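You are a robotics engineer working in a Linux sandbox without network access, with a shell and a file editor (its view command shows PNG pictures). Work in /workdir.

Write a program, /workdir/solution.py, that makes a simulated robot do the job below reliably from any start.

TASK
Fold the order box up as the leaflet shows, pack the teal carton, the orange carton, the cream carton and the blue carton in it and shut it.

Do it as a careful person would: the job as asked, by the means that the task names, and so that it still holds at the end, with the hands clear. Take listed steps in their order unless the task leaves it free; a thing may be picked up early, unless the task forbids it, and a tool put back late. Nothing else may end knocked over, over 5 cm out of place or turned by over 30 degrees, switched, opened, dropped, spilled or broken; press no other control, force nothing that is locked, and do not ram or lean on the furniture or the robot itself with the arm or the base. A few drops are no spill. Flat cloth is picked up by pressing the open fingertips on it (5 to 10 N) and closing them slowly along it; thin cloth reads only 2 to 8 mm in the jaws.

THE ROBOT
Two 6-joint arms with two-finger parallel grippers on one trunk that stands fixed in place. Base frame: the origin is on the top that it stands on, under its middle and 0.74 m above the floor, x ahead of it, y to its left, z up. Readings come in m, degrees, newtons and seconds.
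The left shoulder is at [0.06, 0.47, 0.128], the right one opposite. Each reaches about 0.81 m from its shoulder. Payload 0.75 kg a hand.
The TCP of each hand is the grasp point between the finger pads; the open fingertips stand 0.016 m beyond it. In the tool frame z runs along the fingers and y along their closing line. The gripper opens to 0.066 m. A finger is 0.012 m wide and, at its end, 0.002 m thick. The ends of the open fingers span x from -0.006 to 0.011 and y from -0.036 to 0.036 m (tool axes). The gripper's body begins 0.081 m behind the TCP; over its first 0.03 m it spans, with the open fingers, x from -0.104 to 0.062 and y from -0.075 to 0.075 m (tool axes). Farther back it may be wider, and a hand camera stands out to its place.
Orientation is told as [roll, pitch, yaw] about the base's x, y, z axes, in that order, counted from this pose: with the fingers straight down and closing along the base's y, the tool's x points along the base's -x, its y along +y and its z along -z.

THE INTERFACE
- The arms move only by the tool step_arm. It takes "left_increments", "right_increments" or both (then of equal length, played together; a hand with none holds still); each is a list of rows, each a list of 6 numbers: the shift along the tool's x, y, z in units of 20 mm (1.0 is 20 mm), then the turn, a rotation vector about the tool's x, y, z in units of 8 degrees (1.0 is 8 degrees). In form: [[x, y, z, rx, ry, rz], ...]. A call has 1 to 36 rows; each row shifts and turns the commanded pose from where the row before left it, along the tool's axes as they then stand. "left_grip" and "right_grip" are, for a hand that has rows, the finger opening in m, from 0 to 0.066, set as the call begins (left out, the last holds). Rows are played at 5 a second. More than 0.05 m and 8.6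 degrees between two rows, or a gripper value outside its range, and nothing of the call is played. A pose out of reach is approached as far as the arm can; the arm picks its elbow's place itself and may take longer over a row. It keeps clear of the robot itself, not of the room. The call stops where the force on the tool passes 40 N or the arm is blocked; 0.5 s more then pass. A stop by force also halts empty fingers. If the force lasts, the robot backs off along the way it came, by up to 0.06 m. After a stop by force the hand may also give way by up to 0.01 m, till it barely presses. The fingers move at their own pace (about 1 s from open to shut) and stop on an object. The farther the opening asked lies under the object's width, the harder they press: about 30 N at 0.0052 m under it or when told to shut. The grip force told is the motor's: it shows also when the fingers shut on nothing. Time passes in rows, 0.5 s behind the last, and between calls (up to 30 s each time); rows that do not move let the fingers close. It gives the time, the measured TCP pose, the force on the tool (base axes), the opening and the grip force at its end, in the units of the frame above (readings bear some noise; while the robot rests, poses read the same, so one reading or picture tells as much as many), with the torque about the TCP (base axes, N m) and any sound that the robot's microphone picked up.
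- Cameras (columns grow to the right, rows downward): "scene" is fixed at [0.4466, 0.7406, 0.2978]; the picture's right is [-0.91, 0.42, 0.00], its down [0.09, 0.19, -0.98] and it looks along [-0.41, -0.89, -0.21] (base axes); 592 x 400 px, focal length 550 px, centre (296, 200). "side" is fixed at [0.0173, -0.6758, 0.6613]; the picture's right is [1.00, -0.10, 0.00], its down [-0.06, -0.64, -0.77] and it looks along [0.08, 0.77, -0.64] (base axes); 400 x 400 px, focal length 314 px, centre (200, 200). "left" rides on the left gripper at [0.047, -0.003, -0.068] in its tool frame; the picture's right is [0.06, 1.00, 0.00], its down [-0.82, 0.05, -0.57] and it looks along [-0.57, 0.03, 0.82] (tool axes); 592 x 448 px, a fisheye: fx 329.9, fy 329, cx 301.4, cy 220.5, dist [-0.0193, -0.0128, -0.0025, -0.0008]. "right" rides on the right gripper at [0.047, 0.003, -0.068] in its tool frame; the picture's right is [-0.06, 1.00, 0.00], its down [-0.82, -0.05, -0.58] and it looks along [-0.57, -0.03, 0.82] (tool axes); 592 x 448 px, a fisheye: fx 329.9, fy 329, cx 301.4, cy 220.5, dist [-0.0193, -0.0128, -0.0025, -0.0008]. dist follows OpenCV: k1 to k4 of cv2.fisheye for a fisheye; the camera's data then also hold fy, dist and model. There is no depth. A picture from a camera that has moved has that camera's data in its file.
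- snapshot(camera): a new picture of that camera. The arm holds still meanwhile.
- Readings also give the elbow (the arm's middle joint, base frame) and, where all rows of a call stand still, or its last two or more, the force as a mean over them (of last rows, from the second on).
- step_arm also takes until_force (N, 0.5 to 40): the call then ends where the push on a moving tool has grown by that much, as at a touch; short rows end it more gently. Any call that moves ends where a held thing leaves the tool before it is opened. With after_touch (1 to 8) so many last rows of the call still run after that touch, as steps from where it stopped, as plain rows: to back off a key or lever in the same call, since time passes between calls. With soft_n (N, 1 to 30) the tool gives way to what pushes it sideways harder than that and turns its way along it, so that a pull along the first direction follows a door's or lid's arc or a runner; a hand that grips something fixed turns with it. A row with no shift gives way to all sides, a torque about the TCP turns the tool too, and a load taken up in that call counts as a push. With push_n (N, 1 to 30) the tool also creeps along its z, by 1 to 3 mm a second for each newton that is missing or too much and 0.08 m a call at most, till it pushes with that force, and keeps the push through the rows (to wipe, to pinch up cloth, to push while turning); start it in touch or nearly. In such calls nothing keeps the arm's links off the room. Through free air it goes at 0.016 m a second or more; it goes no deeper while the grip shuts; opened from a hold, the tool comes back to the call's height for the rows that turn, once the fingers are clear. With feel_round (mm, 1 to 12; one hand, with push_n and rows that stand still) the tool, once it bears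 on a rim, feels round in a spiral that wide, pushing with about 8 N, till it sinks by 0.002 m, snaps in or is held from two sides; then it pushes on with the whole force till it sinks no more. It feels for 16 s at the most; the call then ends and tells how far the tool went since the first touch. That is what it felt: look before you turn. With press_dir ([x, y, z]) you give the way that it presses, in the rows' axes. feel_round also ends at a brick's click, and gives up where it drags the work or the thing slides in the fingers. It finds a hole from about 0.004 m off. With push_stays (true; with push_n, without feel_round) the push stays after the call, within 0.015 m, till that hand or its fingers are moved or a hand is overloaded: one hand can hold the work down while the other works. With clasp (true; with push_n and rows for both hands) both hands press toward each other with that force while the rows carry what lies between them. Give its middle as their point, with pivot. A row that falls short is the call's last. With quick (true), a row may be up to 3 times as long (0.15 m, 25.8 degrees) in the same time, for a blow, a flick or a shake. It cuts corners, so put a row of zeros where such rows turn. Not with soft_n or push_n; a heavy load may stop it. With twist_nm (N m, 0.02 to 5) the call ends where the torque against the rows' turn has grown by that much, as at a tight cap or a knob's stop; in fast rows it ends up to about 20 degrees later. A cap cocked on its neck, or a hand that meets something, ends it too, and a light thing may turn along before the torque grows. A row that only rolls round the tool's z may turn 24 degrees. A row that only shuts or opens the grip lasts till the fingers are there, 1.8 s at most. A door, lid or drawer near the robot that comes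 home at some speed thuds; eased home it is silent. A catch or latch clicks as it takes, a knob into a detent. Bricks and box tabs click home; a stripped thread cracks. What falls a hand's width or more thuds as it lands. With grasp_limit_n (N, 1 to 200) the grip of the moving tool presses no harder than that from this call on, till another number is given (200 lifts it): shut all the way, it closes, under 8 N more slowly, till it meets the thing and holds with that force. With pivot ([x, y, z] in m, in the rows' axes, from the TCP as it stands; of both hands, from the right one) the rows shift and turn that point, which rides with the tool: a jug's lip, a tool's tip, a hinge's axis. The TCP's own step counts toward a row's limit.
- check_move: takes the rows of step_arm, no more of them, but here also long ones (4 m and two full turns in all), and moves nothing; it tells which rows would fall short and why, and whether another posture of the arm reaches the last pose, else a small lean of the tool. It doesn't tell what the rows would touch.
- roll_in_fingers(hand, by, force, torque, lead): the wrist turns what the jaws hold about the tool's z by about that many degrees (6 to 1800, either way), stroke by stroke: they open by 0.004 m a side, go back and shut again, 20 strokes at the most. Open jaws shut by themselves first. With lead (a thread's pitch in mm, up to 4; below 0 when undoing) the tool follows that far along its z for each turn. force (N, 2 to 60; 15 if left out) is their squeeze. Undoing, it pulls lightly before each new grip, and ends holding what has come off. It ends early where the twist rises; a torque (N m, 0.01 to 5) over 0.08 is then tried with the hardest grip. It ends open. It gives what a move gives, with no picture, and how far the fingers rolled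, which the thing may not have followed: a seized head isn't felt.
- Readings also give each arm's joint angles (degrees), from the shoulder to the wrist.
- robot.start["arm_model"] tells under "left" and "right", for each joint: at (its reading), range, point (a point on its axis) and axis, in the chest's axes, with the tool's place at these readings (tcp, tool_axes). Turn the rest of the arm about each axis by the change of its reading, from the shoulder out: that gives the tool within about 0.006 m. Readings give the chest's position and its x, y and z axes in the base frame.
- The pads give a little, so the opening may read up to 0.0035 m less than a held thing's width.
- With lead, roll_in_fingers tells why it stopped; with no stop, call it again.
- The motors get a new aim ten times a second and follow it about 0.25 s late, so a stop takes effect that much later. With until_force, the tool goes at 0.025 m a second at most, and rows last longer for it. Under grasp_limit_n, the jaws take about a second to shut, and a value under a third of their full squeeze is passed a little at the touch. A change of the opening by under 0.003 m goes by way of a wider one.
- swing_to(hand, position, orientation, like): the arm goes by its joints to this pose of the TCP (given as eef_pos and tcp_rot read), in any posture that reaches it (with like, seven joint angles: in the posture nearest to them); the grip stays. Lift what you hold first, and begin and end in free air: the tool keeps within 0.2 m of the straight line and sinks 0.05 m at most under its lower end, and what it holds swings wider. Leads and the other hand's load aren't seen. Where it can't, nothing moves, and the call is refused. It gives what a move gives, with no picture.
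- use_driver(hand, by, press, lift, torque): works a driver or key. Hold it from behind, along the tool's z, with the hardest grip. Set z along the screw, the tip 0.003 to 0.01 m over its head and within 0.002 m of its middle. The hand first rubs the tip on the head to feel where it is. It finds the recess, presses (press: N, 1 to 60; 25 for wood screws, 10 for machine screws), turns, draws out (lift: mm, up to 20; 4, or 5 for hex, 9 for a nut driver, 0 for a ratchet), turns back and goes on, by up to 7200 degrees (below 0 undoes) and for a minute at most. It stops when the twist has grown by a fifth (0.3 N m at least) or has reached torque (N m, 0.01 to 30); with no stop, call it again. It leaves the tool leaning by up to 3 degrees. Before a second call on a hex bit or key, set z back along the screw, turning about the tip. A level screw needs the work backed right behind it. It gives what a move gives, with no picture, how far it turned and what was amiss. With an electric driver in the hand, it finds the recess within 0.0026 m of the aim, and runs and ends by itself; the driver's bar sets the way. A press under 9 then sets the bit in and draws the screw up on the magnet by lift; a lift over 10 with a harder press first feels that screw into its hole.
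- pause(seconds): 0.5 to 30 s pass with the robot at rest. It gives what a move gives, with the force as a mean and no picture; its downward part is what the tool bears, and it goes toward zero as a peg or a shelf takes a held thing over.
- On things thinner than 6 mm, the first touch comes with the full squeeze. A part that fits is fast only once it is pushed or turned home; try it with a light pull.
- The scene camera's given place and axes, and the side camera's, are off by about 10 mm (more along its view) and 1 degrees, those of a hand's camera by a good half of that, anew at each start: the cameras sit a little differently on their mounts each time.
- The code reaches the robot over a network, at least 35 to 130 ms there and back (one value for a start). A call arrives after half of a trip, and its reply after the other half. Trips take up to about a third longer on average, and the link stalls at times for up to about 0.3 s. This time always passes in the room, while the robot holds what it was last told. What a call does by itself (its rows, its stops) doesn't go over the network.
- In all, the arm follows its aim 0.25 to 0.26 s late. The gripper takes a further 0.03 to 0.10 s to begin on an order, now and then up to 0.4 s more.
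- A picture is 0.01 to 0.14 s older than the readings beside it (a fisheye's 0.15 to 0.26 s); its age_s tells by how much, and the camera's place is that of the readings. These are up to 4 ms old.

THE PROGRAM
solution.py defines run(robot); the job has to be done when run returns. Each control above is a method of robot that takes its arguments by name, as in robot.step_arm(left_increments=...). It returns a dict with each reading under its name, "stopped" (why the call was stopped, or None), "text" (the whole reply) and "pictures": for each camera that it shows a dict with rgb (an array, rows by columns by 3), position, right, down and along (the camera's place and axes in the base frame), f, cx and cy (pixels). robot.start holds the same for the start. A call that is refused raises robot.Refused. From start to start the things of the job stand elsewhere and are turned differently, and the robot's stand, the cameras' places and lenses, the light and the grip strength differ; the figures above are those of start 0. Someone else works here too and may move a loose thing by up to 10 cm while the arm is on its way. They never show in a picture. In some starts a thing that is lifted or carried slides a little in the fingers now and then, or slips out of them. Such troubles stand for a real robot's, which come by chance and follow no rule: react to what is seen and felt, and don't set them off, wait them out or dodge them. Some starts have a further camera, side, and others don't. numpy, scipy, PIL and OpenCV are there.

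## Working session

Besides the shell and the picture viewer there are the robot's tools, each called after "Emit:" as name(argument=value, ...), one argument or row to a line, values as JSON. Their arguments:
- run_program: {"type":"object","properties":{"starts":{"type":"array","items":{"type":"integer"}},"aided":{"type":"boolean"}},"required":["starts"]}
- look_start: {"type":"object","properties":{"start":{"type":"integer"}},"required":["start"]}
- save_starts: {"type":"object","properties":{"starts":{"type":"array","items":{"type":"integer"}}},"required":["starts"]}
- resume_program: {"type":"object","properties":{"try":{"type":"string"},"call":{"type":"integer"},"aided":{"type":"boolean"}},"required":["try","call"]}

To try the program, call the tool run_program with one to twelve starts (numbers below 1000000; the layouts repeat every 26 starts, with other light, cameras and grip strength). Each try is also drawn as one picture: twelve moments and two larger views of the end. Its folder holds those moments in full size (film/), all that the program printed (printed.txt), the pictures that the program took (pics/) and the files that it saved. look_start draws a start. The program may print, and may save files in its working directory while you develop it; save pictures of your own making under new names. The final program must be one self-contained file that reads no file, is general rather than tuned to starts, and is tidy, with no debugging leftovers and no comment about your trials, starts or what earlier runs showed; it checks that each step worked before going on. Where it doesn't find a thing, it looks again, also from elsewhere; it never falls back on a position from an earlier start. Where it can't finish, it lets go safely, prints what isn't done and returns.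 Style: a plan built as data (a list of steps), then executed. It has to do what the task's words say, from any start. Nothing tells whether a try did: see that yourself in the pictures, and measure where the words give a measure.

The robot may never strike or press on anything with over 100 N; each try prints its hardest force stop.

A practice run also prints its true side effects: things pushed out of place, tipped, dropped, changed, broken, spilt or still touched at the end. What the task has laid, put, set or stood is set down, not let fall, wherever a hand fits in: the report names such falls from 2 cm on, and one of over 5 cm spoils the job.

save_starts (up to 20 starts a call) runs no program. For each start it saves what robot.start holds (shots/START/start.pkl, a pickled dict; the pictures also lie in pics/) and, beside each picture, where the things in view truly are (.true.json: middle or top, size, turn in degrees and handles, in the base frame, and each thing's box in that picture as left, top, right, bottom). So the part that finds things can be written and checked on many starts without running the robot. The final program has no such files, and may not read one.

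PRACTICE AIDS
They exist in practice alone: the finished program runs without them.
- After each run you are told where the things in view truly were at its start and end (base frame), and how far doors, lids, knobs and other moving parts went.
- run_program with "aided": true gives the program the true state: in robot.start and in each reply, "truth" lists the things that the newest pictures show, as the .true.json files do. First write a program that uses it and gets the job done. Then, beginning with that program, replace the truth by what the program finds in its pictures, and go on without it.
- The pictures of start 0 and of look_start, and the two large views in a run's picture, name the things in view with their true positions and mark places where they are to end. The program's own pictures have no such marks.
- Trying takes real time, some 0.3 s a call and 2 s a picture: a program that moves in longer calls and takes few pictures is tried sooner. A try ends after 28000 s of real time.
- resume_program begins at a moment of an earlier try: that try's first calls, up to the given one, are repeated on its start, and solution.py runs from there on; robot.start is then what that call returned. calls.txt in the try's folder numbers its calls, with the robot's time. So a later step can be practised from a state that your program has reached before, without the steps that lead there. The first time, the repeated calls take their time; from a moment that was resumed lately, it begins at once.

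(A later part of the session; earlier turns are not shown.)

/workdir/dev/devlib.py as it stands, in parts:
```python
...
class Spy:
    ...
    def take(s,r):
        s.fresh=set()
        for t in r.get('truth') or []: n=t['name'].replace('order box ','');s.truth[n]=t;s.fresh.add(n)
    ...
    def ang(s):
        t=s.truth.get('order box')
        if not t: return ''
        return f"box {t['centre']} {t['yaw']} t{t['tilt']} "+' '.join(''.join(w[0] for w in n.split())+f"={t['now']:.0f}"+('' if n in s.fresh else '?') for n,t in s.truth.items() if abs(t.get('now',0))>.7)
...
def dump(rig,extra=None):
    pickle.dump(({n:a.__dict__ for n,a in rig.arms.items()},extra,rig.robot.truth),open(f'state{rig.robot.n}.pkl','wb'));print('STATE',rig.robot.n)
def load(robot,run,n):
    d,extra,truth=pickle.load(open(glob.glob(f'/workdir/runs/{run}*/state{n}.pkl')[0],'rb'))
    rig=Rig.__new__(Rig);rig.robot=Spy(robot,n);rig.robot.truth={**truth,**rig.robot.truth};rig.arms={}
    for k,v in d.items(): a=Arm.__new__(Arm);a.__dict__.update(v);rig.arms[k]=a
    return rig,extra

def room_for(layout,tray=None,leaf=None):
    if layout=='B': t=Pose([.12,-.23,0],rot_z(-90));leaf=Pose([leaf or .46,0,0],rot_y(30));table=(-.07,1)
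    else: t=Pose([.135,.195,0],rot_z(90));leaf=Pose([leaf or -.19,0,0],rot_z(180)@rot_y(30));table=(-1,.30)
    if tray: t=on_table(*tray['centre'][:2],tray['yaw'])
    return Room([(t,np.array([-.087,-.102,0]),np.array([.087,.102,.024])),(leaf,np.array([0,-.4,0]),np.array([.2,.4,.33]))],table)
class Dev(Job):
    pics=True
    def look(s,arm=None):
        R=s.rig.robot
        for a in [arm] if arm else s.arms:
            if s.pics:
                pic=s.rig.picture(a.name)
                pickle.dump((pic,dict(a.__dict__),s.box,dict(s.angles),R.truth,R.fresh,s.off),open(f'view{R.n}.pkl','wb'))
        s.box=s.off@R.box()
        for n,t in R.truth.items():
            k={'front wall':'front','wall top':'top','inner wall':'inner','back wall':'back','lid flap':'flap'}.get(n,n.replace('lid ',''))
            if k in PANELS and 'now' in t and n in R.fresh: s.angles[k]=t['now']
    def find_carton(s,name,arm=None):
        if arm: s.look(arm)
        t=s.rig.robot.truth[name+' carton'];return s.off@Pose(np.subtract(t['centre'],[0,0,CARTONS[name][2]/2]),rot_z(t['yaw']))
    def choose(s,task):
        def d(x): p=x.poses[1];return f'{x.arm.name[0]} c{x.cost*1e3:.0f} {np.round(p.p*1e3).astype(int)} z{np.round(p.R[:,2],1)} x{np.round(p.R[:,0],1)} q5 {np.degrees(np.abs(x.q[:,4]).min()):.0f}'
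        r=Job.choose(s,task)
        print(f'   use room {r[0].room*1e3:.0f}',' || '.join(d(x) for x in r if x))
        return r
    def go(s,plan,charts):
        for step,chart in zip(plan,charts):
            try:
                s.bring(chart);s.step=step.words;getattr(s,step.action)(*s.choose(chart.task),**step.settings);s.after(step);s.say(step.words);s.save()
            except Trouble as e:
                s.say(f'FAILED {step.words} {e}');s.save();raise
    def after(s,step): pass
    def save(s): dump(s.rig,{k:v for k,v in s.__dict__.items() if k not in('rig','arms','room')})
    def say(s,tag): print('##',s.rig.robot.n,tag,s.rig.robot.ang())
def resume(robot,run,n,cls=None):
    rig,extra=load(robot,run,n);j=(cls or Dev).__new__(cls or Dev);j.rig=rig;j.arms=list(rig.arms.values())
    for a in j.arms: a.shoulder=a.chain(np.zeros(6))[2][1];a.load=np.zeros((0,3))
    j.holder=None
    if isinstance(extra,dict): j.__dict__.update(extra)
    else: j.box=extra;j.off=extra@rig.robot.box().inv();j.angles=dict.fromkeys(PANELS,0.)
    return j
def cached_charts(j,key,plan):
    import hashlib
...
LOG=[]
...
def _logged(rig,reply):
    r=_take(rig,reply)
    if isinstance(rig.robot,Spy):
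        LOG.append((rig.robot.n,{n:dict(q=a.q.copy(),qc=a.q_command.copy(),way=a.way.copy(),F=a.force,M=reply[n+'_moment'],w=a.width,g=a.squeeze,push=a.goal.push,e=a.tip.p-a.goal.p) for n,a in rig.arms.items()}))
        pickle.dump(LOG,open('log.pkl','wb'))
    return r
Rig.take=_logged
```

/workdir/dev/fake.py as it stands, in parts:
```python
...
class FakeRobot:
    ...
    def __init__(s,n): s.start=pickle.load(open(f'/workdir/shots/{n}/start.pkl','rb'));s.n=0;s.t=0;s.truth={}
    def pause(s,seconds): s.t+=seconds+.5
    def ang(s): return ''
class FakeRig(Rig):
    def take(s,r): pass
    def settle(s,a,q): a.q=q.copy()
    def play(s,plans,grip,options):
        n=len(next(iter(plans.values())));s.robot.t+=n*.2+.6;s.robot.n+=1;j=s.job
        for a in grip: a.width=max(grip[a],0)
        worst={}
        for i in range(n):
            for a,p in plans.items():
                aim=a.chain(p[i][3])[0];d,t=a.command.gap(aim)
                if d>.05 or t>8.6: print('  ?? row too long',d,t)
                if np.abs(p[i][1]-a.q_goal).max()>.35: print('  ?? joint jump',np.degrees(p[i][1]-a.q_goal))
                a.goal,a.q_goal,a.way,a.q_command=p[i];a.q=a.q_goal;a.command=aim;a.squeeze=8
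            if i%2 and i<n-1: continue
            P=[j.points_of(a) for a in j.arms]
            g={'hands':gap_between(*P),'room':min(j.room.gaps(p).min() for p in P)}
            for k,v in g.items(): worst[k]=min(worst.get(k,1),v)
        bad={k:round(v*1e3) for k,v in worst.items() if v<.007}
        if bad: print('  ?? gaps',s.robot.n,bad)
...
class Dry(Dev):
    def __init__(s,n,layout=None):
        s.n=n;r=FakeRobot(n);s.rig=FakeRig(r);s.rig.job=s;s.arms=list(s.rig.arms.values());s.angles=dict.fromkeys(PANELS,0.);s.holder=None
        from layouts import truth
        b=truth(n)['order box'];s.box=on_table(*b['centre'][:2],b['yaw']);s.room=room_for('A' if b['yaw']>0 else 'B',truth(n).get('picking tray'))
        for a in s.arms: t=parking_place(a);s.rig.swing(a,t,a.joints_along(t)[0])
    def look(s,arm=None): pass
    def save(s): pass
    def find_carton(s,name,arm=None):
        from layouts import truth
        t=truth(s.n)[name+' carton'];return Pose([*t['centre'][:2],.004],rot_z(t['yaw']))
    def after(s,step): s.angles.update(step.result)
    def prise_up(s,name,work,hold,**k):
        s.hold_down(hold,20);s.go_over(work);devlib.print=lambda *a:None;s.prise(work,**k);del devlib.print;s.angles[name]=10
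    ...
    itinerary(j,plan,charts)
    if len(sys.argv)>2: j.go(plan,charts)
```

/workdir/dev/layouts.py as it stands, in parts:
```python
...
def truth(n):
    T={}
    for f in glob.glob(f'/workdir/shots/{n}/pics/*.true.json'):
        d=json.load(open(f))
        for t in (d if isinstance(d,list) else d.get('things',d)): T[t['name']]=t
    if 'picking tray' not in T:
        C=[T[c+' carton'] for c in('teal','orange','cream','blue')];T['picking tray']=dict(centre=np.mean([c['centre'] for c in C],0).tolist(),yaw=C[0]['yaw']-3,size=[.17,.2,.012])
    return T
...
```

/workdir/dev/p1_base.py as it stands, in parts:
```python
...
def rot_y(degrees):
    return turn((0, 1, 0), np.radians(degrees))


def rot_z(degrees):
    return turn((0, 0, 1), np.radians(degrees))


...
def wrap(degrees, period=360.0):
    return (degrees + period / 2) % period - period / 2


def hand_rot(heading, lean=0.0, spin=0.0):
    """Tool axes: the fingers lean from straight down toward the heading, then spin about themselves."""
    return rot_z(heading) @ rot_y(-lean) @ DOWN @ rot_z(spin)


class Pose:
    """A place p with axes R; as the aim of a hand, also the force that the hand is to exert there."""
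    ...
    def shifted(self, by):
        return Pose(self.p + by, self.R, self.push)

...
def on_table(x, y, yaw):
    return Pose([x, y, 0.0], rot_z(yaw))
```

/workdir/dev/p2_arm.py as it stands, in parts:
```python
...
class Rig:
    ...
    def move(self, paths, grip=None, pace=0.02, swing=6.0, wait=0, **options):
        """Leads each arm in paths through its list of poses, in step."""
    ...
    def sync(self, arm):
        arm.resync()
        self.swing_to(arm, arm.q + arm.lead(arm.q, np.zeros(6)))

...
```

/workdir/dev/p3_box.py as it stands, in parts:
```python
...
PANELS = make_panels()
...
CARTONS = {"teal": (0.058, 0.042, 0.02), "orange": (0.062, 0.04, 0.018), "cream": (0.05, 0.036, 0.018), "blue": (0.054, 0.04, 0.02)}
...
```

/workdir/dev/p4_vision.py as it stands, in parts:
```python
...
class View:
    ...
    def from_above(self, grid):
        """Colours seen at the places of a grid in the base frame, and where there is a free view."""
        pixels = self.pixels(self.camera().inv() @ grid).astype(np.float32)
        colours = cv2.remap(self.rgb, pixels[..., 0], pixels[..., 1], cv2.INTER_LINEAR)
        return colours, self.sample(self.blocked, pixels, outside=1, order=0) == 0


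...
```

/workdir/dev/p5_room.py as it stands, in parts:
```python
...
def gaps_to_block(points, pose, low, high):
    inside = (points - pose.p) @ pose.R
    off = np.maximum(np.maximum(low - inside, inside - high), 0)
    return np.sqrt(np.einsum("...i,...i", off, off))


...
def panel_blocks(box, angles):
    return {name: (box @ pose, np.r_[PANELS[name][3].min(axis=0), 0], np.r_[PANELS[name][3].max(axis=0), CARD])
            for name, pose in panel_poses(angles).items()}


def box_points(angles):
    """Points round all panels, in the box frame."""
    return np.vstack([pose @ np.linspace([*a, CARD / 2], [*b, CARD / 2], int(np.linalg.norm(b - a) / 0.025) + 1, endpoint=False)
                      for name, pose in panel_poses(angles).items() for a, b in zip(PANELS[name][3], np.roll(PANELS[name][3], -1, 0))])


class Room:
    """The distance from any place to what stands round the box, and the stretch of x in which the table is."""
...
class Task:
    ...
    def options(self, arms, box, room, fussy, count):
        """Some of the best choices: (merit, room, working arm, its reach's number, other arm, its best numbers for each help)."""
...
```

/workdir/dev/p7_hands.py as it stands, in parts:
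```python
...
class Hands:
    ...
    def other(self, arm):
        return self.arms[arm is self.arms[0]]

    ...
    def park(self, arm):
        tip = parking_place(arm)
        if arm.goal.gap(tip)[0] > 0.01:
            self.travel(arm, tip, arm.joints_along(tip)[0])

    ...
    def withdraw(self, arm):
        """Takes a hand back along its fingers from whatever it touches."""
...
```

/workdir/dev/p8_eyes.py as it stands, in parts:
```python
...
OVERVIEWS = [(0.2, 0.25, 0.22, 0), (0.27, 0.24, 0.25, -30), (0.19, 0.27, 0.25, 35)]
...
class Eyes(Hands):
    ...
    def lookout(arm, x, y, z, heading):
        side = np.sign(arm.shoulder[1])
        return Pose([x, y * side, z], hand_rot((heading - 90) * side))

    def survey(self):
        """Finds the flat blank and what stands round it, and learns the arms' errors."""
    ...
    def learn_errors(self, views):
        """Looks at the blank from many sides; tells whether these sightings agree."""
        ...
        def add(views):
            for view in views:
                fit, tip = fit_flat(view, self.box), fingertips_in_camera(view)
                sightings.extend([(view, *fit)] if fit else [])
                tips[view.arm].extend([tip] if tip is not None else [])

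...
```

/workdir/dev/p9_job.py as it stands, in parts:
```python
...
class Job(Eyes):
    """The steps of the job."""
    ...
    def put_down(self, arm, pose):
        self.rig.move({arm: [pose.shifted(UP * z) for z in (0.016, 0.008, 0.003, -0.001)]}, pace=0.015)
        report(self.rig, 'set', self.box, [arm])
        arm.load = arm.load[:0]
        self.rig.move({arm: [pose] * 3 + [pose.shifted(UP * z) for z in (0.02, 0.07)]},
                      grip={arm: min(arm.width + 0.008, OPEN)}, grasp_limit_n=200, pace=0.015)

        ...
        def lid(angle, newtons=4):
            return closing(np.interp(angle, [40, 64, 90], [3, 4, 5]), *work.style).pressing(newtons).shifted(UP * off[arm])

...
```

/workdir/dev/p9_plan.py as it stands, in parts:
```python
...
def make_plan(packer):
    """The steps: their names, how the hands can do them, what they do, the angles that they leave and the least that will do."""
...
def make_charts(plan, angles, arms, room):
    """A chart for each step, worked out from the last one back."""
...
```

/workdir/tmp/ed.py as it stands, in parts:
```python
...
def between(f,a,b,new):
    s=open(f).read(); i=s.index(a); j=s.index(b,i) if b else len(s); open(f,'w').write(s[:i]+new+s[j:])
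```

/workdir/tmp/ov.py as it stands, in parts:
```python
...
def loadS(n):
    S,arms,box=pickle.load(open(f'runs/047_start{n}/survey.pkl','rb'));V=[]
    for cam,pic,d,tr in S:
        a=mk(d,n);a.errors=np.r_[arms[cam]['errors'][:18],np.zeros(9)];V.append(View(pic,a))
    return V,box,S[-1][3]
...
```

View /workdir/tmp/a.png

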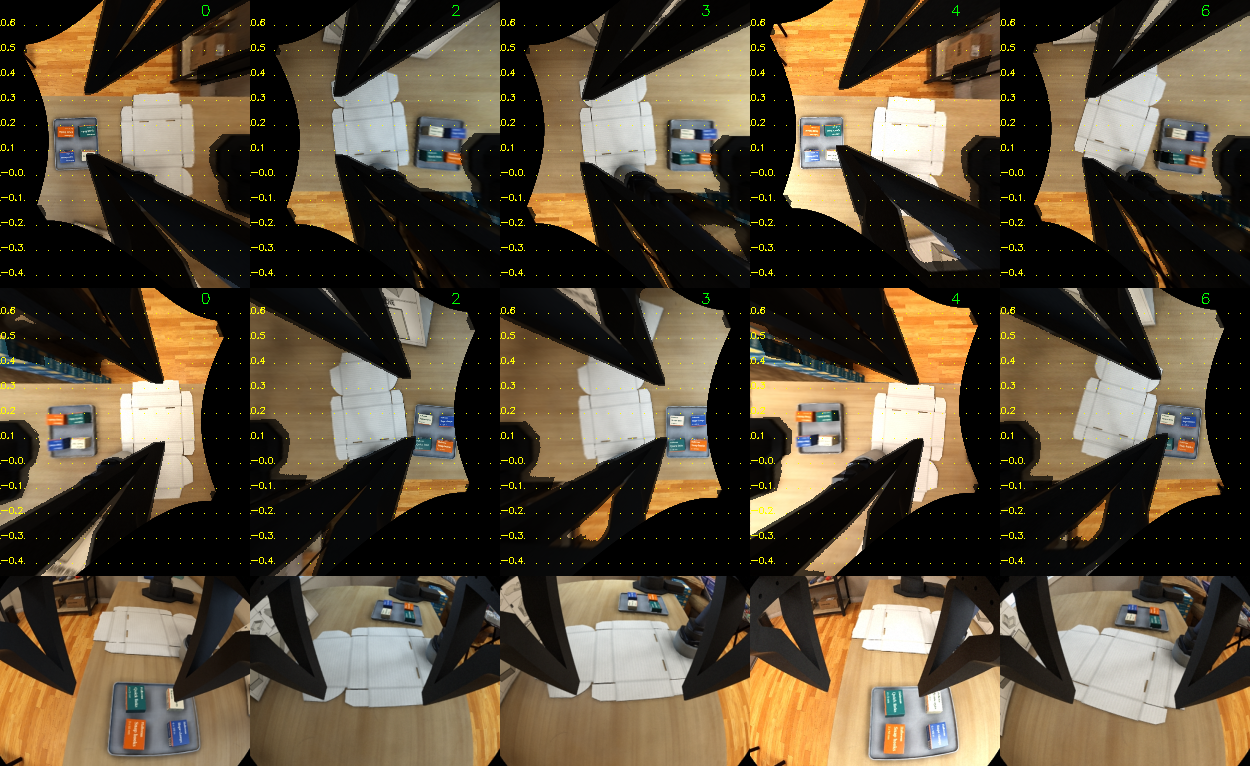

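```bash
cd /workdir; cat > tmp/te.py <<'E'
import sys; sys.path.insert(0,'/workdir/tmp')
from ov import *
def scan(views, box, way):
    xs, ys = box.p[0] + way * np.arange(0.06, 0.5, 0.004), np.arange(-0.33, 0.33, 0.004)
    grid = np.stack([*np.meshgrid(xs, ys, indexing="ij"), np.zeros((len(xs), len(ys)))], -1)
    bare = np.min([gaps_to_block(grid, *block) for block in panel_blocks(box, {}).values()], axis=0) > 0.012
    steps=[]
    for view in views:
        colours, free = view.from_above(grid)
        tint = np.where(free & bare, np.log((colours[..., 2] + 8) / (colours[..., 0] + 8)), np.nan)
        steps.append(tint[4:]-tint[:-4])
    st=np.hstack(steps)
    return xs[2:-2],np.nanmedian(st,axis=1),np.isfinite(st).sum(1)
import warnings; warnings.simplefilter('ignore')
for n in (0,2,3,4,6):
    V,box,T=loadS(n);way=-np.sign(box.R[0,1])
    for vs in (V[:2],V):
        xs,m,c=scan(vs,box,way);print(n,len(vs),' '.join(f'{x*1e3:.0f}:{v*100:.0f}({k})' for x,v,k in list(zip(xs,m,c))[:60:2]))
E
python3 tmp/te.py
```

```text
0 2 223:-2(163) 231:-53(163) 239:-7(164) 247:1(167) 255:0(167) 263:-3(168) 271:-4(168) 279:-5(170) 287:-0(170) 295:3(173) 303:3(196) 311:-25(220) 319:-47(211) 327:-3(207) 335:4(204) 343:0(202) 351:-3(225) 359:-5(245) 367:-1(237) 375:1(221) 383:-6(209) 391:-4(196) 399:-1(182) 407:-3(170) 415:18(160) 423:2(153) 431:-20(151) 439:-11(148) 447:4(149) 455:8(152)
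0 14 223:2(553) 231:-3(549) 239:-7(545) 247:-4(557) 255:-0(562) 263:-3(570) 271:-5(582) 279:-3(597) 287:0(618) 295:2(620) 303:3(636) 311:-9(693) 319:-30(647) 327:0(611) 335:2(572) 343:-1(541) 351:-4(645) 359:-4(749) 367:-2(697) 375:-0(644) 383:-1(602) 391:0(565) 399:1(528) 407:-2(502) 415:0(473) 423:-2(458) 431:-3(452) 439:2(451) 447:-0(469) 455:2(481)
2 2 89:-1(159) 81:1(159) 73:2(159) 65:0(164) 57:1(163) 49:2(168) 41:3(169) 33:0(171) 25:-6(174) 17:-4(182) 9:-3(182) 1:-1(181) -7:-2(193) -15:-4(189) -23:-2(184) -31:1(178) -39:1(160) -47:3(142) -55:-20(132) -63:-52(123) -71:-50(115) -79:-16(106) -87:1(105) -95:-0(105) -103:15(107) -111:23(99) -119:4(92) -127:-6(86) -135:-11(82) -143:-9(76)
2 14 89:0(548) 81:1(560) 73:2(570) 65:0(594) 57:1(594) 49:1(631) 41:2(626) 33:0(624) 25:-0(634) 17:-4(680) 9:-4(652) 1:-1(621) -7:-3(674) -15:-4(645) -23:1(609) -31:2(596) -39:1(552) -47:2(519) -55:-20(468) -63:-50(425) -71:-38(391) -79:-11(355) -87:-1(344) -95:2(332) -103:6(324) -111:4(314) -119:2(305) -127:1(302) -135:-3(299) -143:-5(297)
3 2 93:-3(164) 85:-3(164) 77:1(164) 69:1(164) 61:-0(166) 53:1(167) 45:2(168) 37:3(169) 29:-1(172) 21:-2(181) 13:-3(182) 5:-3(179) -3:-1(189) -11:-3(188) -19:-4(187) -27:-3(182) -35:0(175) -43:2(169) -51:2(133) -59:-3(126) -67:-55(113) -75:-38(108) -83:-13(100) -91:3(98) -99:11(96) -107:15(97) -115:14(99) -123:1(99) -131:-9(93) -139:-5(83)
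3 14 93:-2(562) 85:-2(561) 77:1(570) 69:1(573) 61:-0(582) 53:0(585) 45:1(596) 37:2(601) 29:-0(623) 21:-1(666) 13:-3(659) 5:-3(643) -3:-2(715) -11:-3(678) -19:-4(641) -27:-2(628) -35:2(616) -43:1(639) -51:1(575) -59:-3(542) -67:-51(483) -75:-38(434) -83:-11(405) -91:5(380) -99:6(369) -107:7(374) -115:4(376) -123:-4(381) -131:-5(379) -139:-0(376)
4 2 210:2(169) 218:2(171) 226:0(171) 234:-18(172) 242:-8(174) 250:-3(174) 258:1(174) 266:-3(174) 274:-4(175) 282:-5(195) 290:-0(197) 298:2(204) 306:2(224) 314:-39(224) 322:-42(224) 330:-1(228) 338:8(266) 346:-2(280) 354:-2(274) 362:7(265) 370:-0(252) 378:-9(227) 386:-8(211) 394:-5(192) 402:1(181) 410:2(172) 418:20(166) 426:-3(159) 434:-19(154) 442:-14(152)
4 14 210:1(544) 218:1(553) 226:2(547) 234:-3(544) 242:-7(558) 250:-4(561) 258:-2(553) 266:-4(549) 274:-4(560) 282:-2(648) 290:0(646) 298:2(650) 306:2(662) 314:-34(637) 322:-32(615) 330:-0(611) 338:1(761) 346:-2(875) 354:-4(856) 362:3(842) 370:3(814) 378:-4(783) 386:2(767) 394:0(745) 402:-3(726) 410:-1(710) 418:1(696) 426:1(666) 434:-4(638) 442:-3(605)
6 2 122:1(144) 114:-0(141) 106:-0(136) 98:-4(123) 90:-4(128) 82:1(138) 74:1(147) 66:-0(148) 58:0(148) 50:2(154) 42:1(165) 34:2(173) 26:0(181) 18:-1(188) 10:-3(193) 2:-3(189) -6:-2(183) -14:-3(182) -22:-3(177) -30:-2(172) -38:1(164) -46:1(151) -54:-1(137) -62:-53(120) -70:-57(112) -78:-15(103) -86:-6(98) -94:2(96) -102:12(97) -110:20(97)
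6 14 122:1(471) 114:0(451) 106:-1(441) 98:-4(412) 90:-3(416) 82:1(436) 74:0(466) 66:-0(464) 58:0(463) 50:2(481) 42:1(510) 34:1(530) 26:0(576) 18:-2(625) 10:-3(714) 2:-2(774) -6:-3(782) -14:-4(770) -22:-2(743) -30:0(713) -38:0(671) -46:0(608) -54:-1(560) -62:-39(503) -70:-24(471) -78:-9(447) -86:-4(414) -94:2(389) -102:6(372) -110:9(357)
```

```bash
cd /workdir; cat >> dev/p8_eyes.py <<'E'

    def find_room(self, views):
        """Finds the tray, the table's edge beyond the blank's front and the leaflet beyond its lid."""
        way, flat = np.sign(self.box.R[0, 1]), list(panel_blocks(self.box, {}).values())
        tray = (self.find_tray(views), -TRAY * [0.5, 0.5, 0], TRAY * [0.5, 0.5, 2])
        self.rig.move({arm: [self.lookout(arm, 0.2, 0.23, 0.2, 0), self.lookout(arm, 0.18 + 0.1 * way, 0.23, 0.2, 70 * way)]
                       for arm in self.arms}, pace=0.03)
        ahead = self.views(self.arms)
        edge = find_table_edge(views, self.box.p[0], -way, flat + [tray])
        foot = self.find_leaflet(ahead, way, flat)
        leaflet = (Pose([foot, 0, 0], rot_z(90 - 90 * way) @ rot_y(30)), np.array([0, -0.4, 0]), np.array([0.2, 0.4, 0.33]))
        self.room = Room([tray, leaflet], sorted((edge, way)))
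        self.packer = "left" if tray[0].p[1] > 0 else "right"
        print('   room', tray[0].p * 1e3, tray[0].yaw, edge, foot)
E
cat >> dev/p4_vision.py <<'E'


def tints(views, xs, blocks):
    """How blue the table looks in each view along lines of x; nan where it is hidden or where one of the blocks lies."""
    grid = np.stack(np.broadcast_arrays(xs[:, None], np.arange(-0.33, 0.33, 0.004), 0.0), axis=-1)
    bare = np.min([gaps_to_block(grid, *block) for block in blocks], axis=0) > 0.012
    seen = [view.from_above(grid) for view in views]
    return np.ma.masked_invalid([np.where(free & bare, np.log((colours[..., 2] + 8) / (colours[..., 0] + 8)), np.nan)
                                 for colours, free in seen])


def find_table_edge(views, x, way, blocks):
    """The first line from x on at which the colour changes all along."""
    xs = x + way * np.arange(0.07, 0.4, 0.004)
    tint = np.ma.hstack(tints(views, xs, blocks))
    steps = np.abs(np.ma.median(tint[4:] - tint[:-4], axis=1)).filled(0) > 0.16
    return xs[steps.argmax() + 3]
E
cat >> dev/p3_box.py <<'E'
TRAY = np.array([0.174, 0.204, 0.012])
E
cat >> dev/p9_plan.py <<'E'


def run(robot):
    job, plan = Job(robot), None
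    try:
        job.survey()
        plan = make_plan(job.packer)
        for step, chart in zip(list(plan), make_charts(plan, job.angles, job.arms, job.room)):
            job.do(step, chart)
            plan.remove(step)
    except Trouble as trouble:
        print(f"Stopped: {trouble}. Not done: {', '.join(step.words for step in plan) if plan else 'the whole job'}.")
    job.clear_hands()
E
python3 - <<'E'
import sys; sys.path.insert(0,'/workdir/tmp'); from ed import *
f='/workdir/dev/p9_job.py'
open(f,'a').write('''
    def clear_hands(self):
        """Sets down what a hand still holds and takes both away from the box."""
        self.holder = None
        for arm in self.arms:
            with contextlib.suppress(Trouble):
                if len(arm.load):
                    self.put_down(arm, arm.tip.shifted(UP * (0.01 - arm.tip.p[2])))
                self.withdraw(arm)
        for arm in self.arms * 2 if self.room else ():
            with contextlib.suppress(Trouble):
                self.park(arm)
''')
f='/workdir/dev/devlib.py'
between(f,'class Dev(Job):','    def find_carton(','''class Dev(Job):
    pics=True;off=None;step=''
    def views(s,arms,**tag):
        R=s.rig.robot;pic=s.rig.picture;K=[]
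        def picture(c): p=pic(c);K.append((p,R.n,dict(R.truth),R.fresh));return p
        s.rig.picture=picture
        try: V=Job.views(s,arms)
        finally: del s.rig.picture
        for a,(p,n,T,fresh) in zip(arms,K):
            pickle.dump(dict(pic=p,arm=dict(a.__dict__),other=dict(s.other(a).__dict__),box=s.box,angles=dict(s.angles),cartons=dict(s.cartons),truth=T,fresh=fresh,off=s.off,step=s.step,group=K[0][1],**tag),open(f'v{n}.pkl','wb'))
        LOG.append((R.n,'rest',{a.name:dict(q=a.q.copy(),qc=a.q_command.copy(),way=a.way.copy(),e=a.tip.p-a.goal.p) for a in arms if a is not s.holder}))
        return V
    def look(s,arms,loose=(),**tag):
        R=s.rig.robot
        if s.pics: s.views(arms,loose=list(loose),**tag)
        s.box=s.off@R.box()
        for n,t in R.truth.items():
            k={'front wall':'front','wall top':'top','inner wall':'inner','back wall':'back','lid flap':'flap'}.get(n,n.replace('lid ',''))
            if k in PANELS and 'now' in t and n in R.fresh: s.angles[k]=t['now']
    def find_tray(s,views):
        T=s.rig.robot.truth;s.off=s.box@s.rig.robot.box().inv();print('   off',s.off.p*1e3,s.off.yaw)
        for n in CARTONS: s.find_carton(n)
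        return s.off@on_table(*T['picking tray']['centre'][:2],T['picking tray']['yaw'])
    def find_leaflet(s,views,way,flat): return way*(((s.box@box_points({}))[:,0]*way).max()+.02)
    def do(s,step,chart):
        s.step=step.words
        try: Job.do(s,step,chart)
        finally: s.save()
''')
between(f,'    def find_carton(','    def choose(','''    def find_carton(s,name,arm=None):
        if arm: s.look([arm],carton=name)
        t=s.rig.robot.truth[name+' carton'];s.cartons[name]=s.off@Pose(np.subtract(t['centre'],[0,0,CARTONS[name][2]/2]),rot_z(t['yaw']))
        if arm: print('   carton',name,t['centre'],t['yaw'],t['tilt'],'in box',s.box.inv()@s.cartons[name].p*1e3,round(wrap(s.cartons[name].yaw-s.box.yaw)))
        return s.cartons[name]
''')
between(f,'    def go(s,plan','    def save(','''    def go(s,plan,charts):
        for step,chart in zip(plan,charts): s.do(step,chart)
''')
sub(f,"print('##',s.rig.robot.n,tag,s.rig.robot.ang())","print('##',s.rig.robot.n,f\"t={s.rig.robot.last['t']:.0f} cpu={time.process_time():.0f}\",tag,s.rig.robot.ang(),flush=True)")
sub(f,"rig.arms={}\n","rig.arms={};rig.clicks=0\n")
sub(f,"    j.holder=None\n","    j.holder=None;j.cartons={}\n")
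sub(f,"if k not in('rig','arms','room')})","if k not in('rig','arms','room','holder')}|dict(roomspec=(s.room.blocks,s.room.table)))")
sub(f,"    if isinstance(extra,dict): j.__dict__.update(extra)\n","    if isinstance(extra,dict):\n        j.__dict__.update(extra)\n        if 'roomspec' in extra: j.room=Room(*extra['roomspec'])\n")
sub(f,"        pickle.dump(LOG,open('log.pkl','wb'))\n","        if len(LOG)%10==0: pickle.dump(LOG,open('log.pkl','wb'))\n")
f='/workdir/dev/fake.py'
sub(f,"    def pause(s,seconds): s.t+=seconds+.5\n","")
sub(f,"    def take(s,r): pass\n","    def take(s,r): pass\n    def pause(s,seconds): s.robot.t+=seconds+.5\n    def sync(s,a): pass\n")
sub(f,"s.holder=None\n","s.holder=None;s.cartons={}\n")
sub(f,"    def look(s,arm=None): pass\n","    def look(s,arms,loose=()): s.rig.pause(.5)\n")
sub(f,"        t=truth(s.n)[name+' carton'];return Pose([*t['centre'][:2],.004],rot_z(t['yaw']))\n","        t=truth(s.n)[name+' carton'];return s.cartons.setdefault(name,Pose([*t['centre'][:2],.004],rot_z(t['yaw'])))\n")
sub(f,"    def after(s,step): s.angles.update(step.result)\n","")
sub(f,"        for a in grip: a.width=max(grip[a],0)\n","        for a in grip: a.width=.039 if options.get('grasp_limit_n')==18 else max(grip[a],0)\n")
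sub(f,"s.room=room_for('A' if b['yaw']>0 else 'B',truth(n).get('picking tray'))","way=np.sign(s.box.R[0,1]);s.room=room_for('A' if b['yaw']>0 else 'B',truth(n).get('picking tray'),s.find_leaflet(None,way,None))")
E
cat > tmp/sv.py <<'E'
import sys; sys.path.insert(0,'/workdir/dev')
from fake import *
class S(Dry):
    def __init__(s,n,room):
        s.n=n;r=FakeRobot(n);s.rig=FakeRig(r);s.rig.job=s;s.arms=list(s.rig.arms.values());s.holder=None
        from layouts import truth
        b=truth(n)['order box'];s.box=on_table(*b['centre'][:2],b['yaw']);s.room=room
    def views(s,arms):
        print(end=' '.join(f'{np.degrees(np.minimum(a.q-a.limits[:,0],a.limits[:,1]-a.q)).min():.0f}/{np.degrees(a.q[4]):.0f}' for a in arms)+' | ');return []
room=Room([],(-1,1))
devlib.calibrate=lambda arms,s,t,box:(box,np.zeros(0));devlib.find_table_edge=lambda *a:0;devlib.Room=lambda *a:room
S.find_tray=lambda s,v:s.box
for n in range(26):
    j=S(n,room);print(n,end=': ')
    try:
        j.rig.move({a:[j.lookout(a,*OVERVIEWS[0])] for a in j.arms},pace=.03);j.views(j.arms)
        if n<2:
            for o in OVERVIEWS[1:]: j.rig.move({a:[j.lookout(a,*o)] for a in j.arms},pace=.03);j.views(j.arms)
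        devlib.print=lambda *a:print(*a) if 'skipped' in a[0] else None
        j.learn_errors([]);j.find_room([]);print(round(j.rig.robot.t))
    except Trouble as e: print('TROUBLE',e)
E
OMP_NUM_THREADS=1 python3 tmp/sv.py 2>&1 | cut -c1-220
```

```text
0: 33/91 33/91 | 27/96 27/96 | 26/97 26/97 | 44/78 43/68 |   ?? gaps 5 {'room': 2}
59/29 24/49 |   ?? gaps 6 {'room': 0}
63/36 23/56 | 41/79 49/67 |   ?? gaps 8 {'room': 2}
62/35 25/56 |   ?? gaps 9 {'room': 6}
30/94 44/79 | 36/88 36/88 | 31
1: 33/91 33/91 | 27/96 27/96 | 26/97 26/97 | 50/74 56/67 | 48/24 44/54 | 54/32 5/60 | 50/73 55/69 | 55/33 42/60 | 34/89 47/77 | 36/88 36/88 | 32
2: 33/91 33/91 | 56/68 52/72 | 31/29 46/36 | 38/38 53/44 | 56/67 54/70 | 40/40 35/45 | 42/81 38/85 | 37/87 37/87 | 26
3: 33/91 33/91 | 56/68 51/72 | 30/30 48/36 | 37/39 54/43 | 56/67 53/70 | 39/40 36/45 | 42/81 38/86 | 37/87 37/87 | 26
4: 33/91 33/91 | 43/78 41/68 |   ?? gaps 3 {'room': 0}
58/32 19/47 |   ?? gaps 4 {'room': 0}
61/38 23/54 |   ?? gaps 5 {'room': 2}
40/80 45/67 |   ?? gaps 6 {'room': 2}
63/36 21/53 |   ?? gaps 7 {'room': 2}
30/93 43/80 | 36/88 36/88 | 27
5: 33/91 33/91 | 43/78 51/67 | 58/27 42/58 |    skipped the right arm does not reach [ 0.26 -0.28  0.1 ] (joints [  22.  -13.  133.   34.   65. -175.])
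45/77 56/67 | 62/36 39/65 | 29/95 48/76 | 36/88 36/88 | 22
6: 33/91 33/91 | 54/69 53/70 | 45/48 39/22 | 52/55 45/31 | 56/68 53/70 | 14/56 45/31 | 43/81 39/85 | 37/87 37/87 | 27
7: 33/91 33/91 | 56/68 52/72 | 32/36 45/31 | 39/44 51/39 | 56/67 53/70 | 33/45 47/40 | 43/81 37/86 | 37/87 37/87 | 26
8:   ?? joint jump [  0.05 -12.22  22.67  -0.09 -10.52  -5.96]
33/91 33/91 | 39/81 40/68 |   ?? gaps 3 {'room': 0}
51/42 14/42 |   ?? gaps 4 {'room': 0}
44/47 20/49 |   ?? gaps 5 {'room': 6}
33/85 42/68 |   ?? gaps 6 {'room': 4}
58/45 20/48 |   ?? gaps 7 {'room': 6}
29/95 43/81 | 36/88 36/88 | 27
9: 33/91 33/91 | 55/68 52/71 | 33/34 43/32 | 40/42 50/40 | 56/67 54/70 | 37/43 44/41 | 42/81 38/85 | 37/87 37/87 | 26
10: 33/91 33/91 | 50/67 40/81 | 20/28 50/54 | 26/37 50/60 | 51/67 48/75 | 26/37 21/62 | 43/80 30/94 | 37/87 37/87 | 27
11: 33/91 33/91 | 56/67 50/74 | 26/26 54/41 | 33/36 61/48 | 55/67 52/71 | 34/37 30/50 | 43/81 36/87 | 37/87 37/87 | 26
12: 33/91 33/91 | 49/74 47/67 |   ?? gaps 3 {'room': 0}
56/34 22/36 |   ?? gaps 4 {'room': 4}
53/39 27/44 | 46/77 51/67 | 57/38 25/42 | 35/89 44/80 | 36/88 36/88 | 26
13: 33/91 33/91 | 44/78 46/67 | 58/26 30/52 | 62/33 11/59 | 43/78 53/67 | 62/33 30/60 | 30/94 45/78 | 36/88 36/88 | 27
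14: 33/91 33/91 | 56/68 52/72 | 30/27 49/39 | 36/36 55/46 | 56/67 54/70 | 38/38 31/48 | 42/81 38/85 | 37/87 37/87 | 26
15: 33/91 33/91 | 55/68 52/71 | 42/48 42/22 | 49/54 48/31 | 56/67 52/71 | 14/56 49/32 | 44/80 37/86 | 37/87 37/87 | 27
16: 33/91 33/91 | 44/78 49/67 | 57/26 39/57 | 63/34 0/63 | 45/77 56/67 | 63/35 36/64 | 29/95 47/76 | 36/88 36/88 | 27
17: 33/91 33/91 | 52/72 56/67 | 46/29 32/39 | 50/35 35/45 | 51/73 56/68 | 49/34 33/44 | 38/86 44/80 | 36/88 36/88 | 26
18: 33/91 33/91 | 43/68 35/84 |   ?? gaps 3 {'room': 0}
19/52 53/34 |   ?? gaps 4 {'room': 0}
27/59 55/42 | 38/69 39/81 |   ?? gaps 6 {'room': 0}
14/59 53/43 | 45/78 21/102 | 37/87 37/87 | 27
19: 33/91 33/91 | 45/67 36/83 |   ?? gaps 3 {'room': 0}
21/51 55/33 |   ?? gaps 4 {'room': 0}
29/58 56/41 | 39/69 40/80 | 14/58 54/43 | 45/78 23/101 | 37/87 37/87 | 27
20: 33/91 33/91 | 50/73 48/67 |   ?? gaps 3 {'room': 0}
50/28 24/39 |   ?? gaps 4 {'room': 5}
54/35 28/46 | 49/75 53/67 | 53/33 26/45 | 36/88 44/80 | 36/88 36/88 | 26
21: 33/91 33/91 | 49/74 49/67 | 52/28 28/43 | 56/35 31/49 | 48/76 55/67 | 55/34 28/48 | 35/89 44/79 | 36/88 36/88 | 26
22: 33/91 33/91 | 51/73 55/69 | 58/57 37/27 | 59/63 42/34 | 54/69 54/70 | 8/65 40/33 | 41/82 41/83 | 37/87 37/87 | 27
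23: 33/91 33/91 | 52/71 54/67 | 45/26 31/40 | 49/33 34/46 | 51/72 56/67 | 48/32 32/45 | 37/86 44/79 | 36/88 36/88 | 26
24: 33/91 33/91 | 55/67 47/76 | 33/51 54/25 | 40/57 60/33 | 47/67 48/76 | 9/58 61/34 | 46/77 31/92 | 37/87 37/87 | 27
25: 33/91 33/91 | 49/74 53/67 | 50/24 37/50 | 55/32 12/56 | 49/74 56/68 | 55/32 36/56 | 34/90 46/78 | 36/88 36/88 | 27
```

```bash
cd /workdir; python3 - <<'E'
import sys; sys.path.insert(0,'/workdir/tmp'); from ed import *
f='dev/p8_eyes.py'
between(f,'# Places (x, y to','class Eyes','''# Lookouts of the hands: x, y toward the arm's own side, z, heading from straight across, lean and spin.
OVERVIEWS = [(0.2, 0.25, 0.22, 0, 0, 0), (0.27, 0.24, 0.25, -30, 0, 0), (0.19, 0.27, 0.25, 35, 0, 0)]
SIGHTINGS = [(0.22, 0.15, 0.1, 0, 0, 0), (0.24, 0.16, 0.06, 0, 30, 0), (0.23, 0.15, 0.1, 0, 30, 55), (0.19, 0.15, 0.1, 0, 0, -50),
             (0.21, 0.15, 0.1, 0, 30, -70), (0.22, 0.16, 0.12, 0, -10, 40)]


''')
between(f,'    @staticmethod\n    def lookout','    def survey','''    @staticmethod
    def lookout(arm, x, y, z, heading, lean=0, spin=0):
        side = np.sign(arm.shoulder[1])
        return Pose([x, y * side, z], hand_rot((heading - 90) * side, lean, spin * side))

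''')
between(f,'        middle = np.clip(','                add(self.views','''        middle = np.clip((self.box @ [0, (0.21 - self.box.p[0]) / self.box.R[0, 1], 0])[1], -0.07, 0.07)
        for sighting in SIGHTINGS:
            try:
                self.rig.move({arm: [self.lookout(arm, *sighting).shifted([0, middle, 0])] for arm in self.arms}, pace=0.03)
''')
E
OMP_NUM_THREADS=1 python3 tmp/sv.py 2>&1 | cut -c1-220 | awk 'NR<12 || /\?\?|skip|TROU/'
```

```text
0: 33/91 33/91 | 27/96 27/96 | 26/97 26/97 | 50/74 56/67 | 55/33 34/40 | 59/38 38/46 | 51/73 53/67 | 57/37 36/45 | 36/88 44/79 | 36/88 36/88 | 30
1: 33/91 33/91 | 27/96 27/96 | 26/97 26/97 | 50/73 56/67 | 55/33 34/40 | 59/38 38/46 | 51/73 53/67 | 57/37 36/45 | 36/88 44/79 | 36/88 36/88 | 30
2: 33/91 33/91 | 56/68 53/71 | 39/36 48/33 | 43/42 51/39 | 56/68 54/70 | 41/41 50/38 | 43/81 39/84 | 37/87 37/87 | 25
3: 33/91 33/91 | 56/68 52/71 | 38/37 49/33 | 42/42 53/39 | 56/67 53/70 | 40/42 51/38 | 43/81 38/85 | 37/87 37/87 | 25
4: 33/91 33/91 | 50/73 56/67 | 55/33 34/40 | 59/38 38/46 | 51/73 53/67 | 57/37 36/45 | 36/88 44/79 | 36/88 36/88 | 25
5: 33/91 33/91 | 50/74 56/67 | 55/33 34/40 | 59/38 38/46 | 51/73 53/67 | 57/37 36/45 | 36/88 44/79 | 36/88 36/88 | 25
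6: 33/91 33/91 | 56/68 53/71 | 38/36 49/33 | 42/42 52/39 | 56/67 53/70 | 40/41 51/38 | 43/81 39/85 | 37/87 37/87 | 25
7: 33/91 33/91 | 56/68 52/71 | 38/37 50/33 | 41/43 54/39 | 56/67 53/71 | 39/42 52/38 | 43/80 38/85 | 37/87 37/87 | 25
8:   ?? joint jump [  0.05 -12.22  22.67  -0.09 -10.52  -5.96]
33/91 33/91 | 50/74 56/67 | 55/33 34/40 | 59/38 38/46 | 51/73 53/67 | 57/37 36/45 | 36/88 44/79 | 36/88 36/88 | 25
9: 33/91 33/91 | 56/68 53/71 | 39/36 48/33 | 43/42 52/39 | 56/68 54/70 | 41/41 50/38 | 43/81 39/84 | 37/87 37/87 | 25
```

```bash
cd /workdir; sed -i "s/    if len(sys.argv)>2: j.go(plan,charts)/    if len(sys.argv)>2: j.go(plan,charts);j.clear_hands()\n    import resource;print('rss',resource.getrusage(0).ru_maxrss>>10)/" dev/fake.py; for n in 2 1; do OMP_NUM_THREADS=1 timeout 550 python3 dev/fake.py $n go > tmp/f$n.txt 2>&1 & done; wait; grep -v "use room\|  over" tmp/f2.txt | cut -c1-200;  grep -v "use room\|  over" tmp/f1.txt | cut -c1-200
```

```text
2 charts 110.050413398
total 99 flsu:20 
   ->(16,6,-70)n2 toll0/1 frsu:13 trfei:20 
   ->(26,4,20)n9 toll1/0 trbei:20 tlbei:20 tlfei:20 bfwu:15 riwiis:20 cbw:20 
   ->(34,-6,20)n5 toll0/0 ffu:19 flwu:20 frwu:20 rl:7 ptc:20 poc:20 pcc:20 pbc:20 sl:20
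## 15 fold the left side up t=46 cpu=110
   shift [154.  23.] -84 -> [160.  60.] -70 2
## 33 fold the right side up t=99 cpu=111
## 42 turn the right front ear in t=126 cpu=111
   shift [160.  60.] -70 -> [260.  40.] 20 9
## 58 turn the right back ear in t=169 cpu=111
## 70 turn the left back ear in t=201 cpu=111
## 80 turn the left front ear in t=230 cpu=111
## 95 bend the front wall up t=271 cpu=112
roll the inner wall into its slots: the left arm finds no free way
## 110 roll the inner wall into its slots t=298 cpu=112
## 123 crease the back wall t=329 cpu=112
   shift [260.  40.] 20 -> [340. -60.] 20 5
## 144 fold the flap up t=375 cpu=113
## 158 fold the left wing up t=412 cpu=113
## 172 fold the right wing up t=449 cpu=113
## 179 raise the lid t=477 cpu=113
  ?? gaps 182 {'room': 0}
  ?? gaps 183 {'room': 0}
  ?? gaps 184 {'room': 0}
   carton [-37. -24.   3.]
## 188 pack the teal carton t=493 cpu=114
  ?? gaps 191 {'room': 0}
  ?? gaps 192 {'room': 0}
  ?? gaps 193 {'room': 0}
   carton [ 37. -22.   3.]
## 197 pack the orange carton t=509 cpu=114
  ?? gaps 200 {'room': 0}
  ?? gaps 201 {'room': 0}
  ?? gaps 202 {'room': 0}
   carton [37.  39.8  3. ]
## 206 pack the cream carton t=525 cpu=114
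  ?? gaps 209 {'room': 0}
  ?? gaps 210 {'room': 0}
  ?? gaps 211 {'room': 0}
   carton [-37.   37.8   3. ]
## 215 pack the blue carton t=543 cpu=114
## 234 shut the lid t=578 cpu=114
rss 247
1 charts 59.279943436
total 152 flsu:12 
   ->(22,-10,110)n3 toll0/0 frsu:15 trfei:20 trbei:18 tlbei:12 tlfei:20 
   ->(20,-18,40)n7 toll0/0 bfwu:20 
   ->(20,-18,80)n4 toll0/0 riwiis:20 
   ->(4,-18,-60)n14 toll0/0 cbw:20 ffu:20 flwu:20 frwu:18 rl:7 
   ->(18,-6,-10)n7 toll0/0 ptc:19 poc:19 pcc:19 pbc:19 sl:20
## 15 fold the left side up t=46 cpu=60
   shift [170. -95.] 110 -> [ 220. -100.] 110 3
## 33 fold the right side up t=100 cpu=60
## 42 turn the right front ear in t=128 cpu=60
## 52 turn the right back ear in t=159 cpu=60
## 61 turn the left back ear in t=189 cpu=60
## 71 turn the left front ear in t=218 cpu=61
   shift [ 220. -100.] 110 -> [ 200. -180.] 40 7
## 92 bend the front wall up t=273 cpu=61
   shift [ 200. -180.] 40 -> [ 200. -180.] 80 4
## 121 roll the inner wall into its slots t=327 cpu=61
   shift [ 200. -180.] 80 -> [  40. -180.] -60 14
## 139 crease the back wall t=374 cpu=62
## 153 fold the flap up t=407 cpu=62
## 166 fold the left wing up t=443 cpu=62
## 180 fold the right wing up t=479 cpu=63
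## 189 raise the lid t=507 cpu=63
   shift [  40. -180.] -60 -> [180. -60.] -10 7
pack the teal carton: there is no room for the hands
## 197 pack the teal carton t=525 cpu=63
pack the teal carton: there is no room for the hands
## 198 pack the teal carton t=527 cpu=63
   shift [180. -60.] -10 -> [180. -20.] -10 2
pack the teal carton: there is no room for the hands
## 205 pack the teal carton t=542 cpu=63
   shift [180. -20.] -10 -> [180. -20.] 10 2
pack the teal carton: there is no room for the hands
## 212 pack the teal carton t=555 cpu=63
   shift [180. -20.] 10 -> [200. -60.] 10 2
  ?? gaps 220 {'room': 0}
  ?? gaps 221 {'room': 0}
  ?? gaps 222 {'room': 0}
pack the teal carton: the left arm finds no free way
  ?? gaps 225 {'room': 0}
  ?? gaps 226 {'room': 0}
## 226 pack the teal carton t=580 cpu=64
Traceback (most recent call last):
  File "/workdir/dev/fake.py", line 58, in <module>
    if len(sys.argv)>2: j.go(plan,charts);j.clear_hands()
                        ~~~~^^^^^^^^^^^^^
  File "/workdir/dev/devlib.py", line 84, in go
    for step,chart in zip(plan,charts): s.do(step,chart)
                                        ~~~~^^^^^^^^^^^^
  File "/workdir/dev/devlib.py", line 71, in do
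    try: Job.do(s,step,chart)
         ~~~~~~^^^^^^^^^^^^^^
  File "/workdir/dev/p9_job.py", line 404, in do
    raise Trouble("it does not work")
devlib.Trouble: it does not work
```

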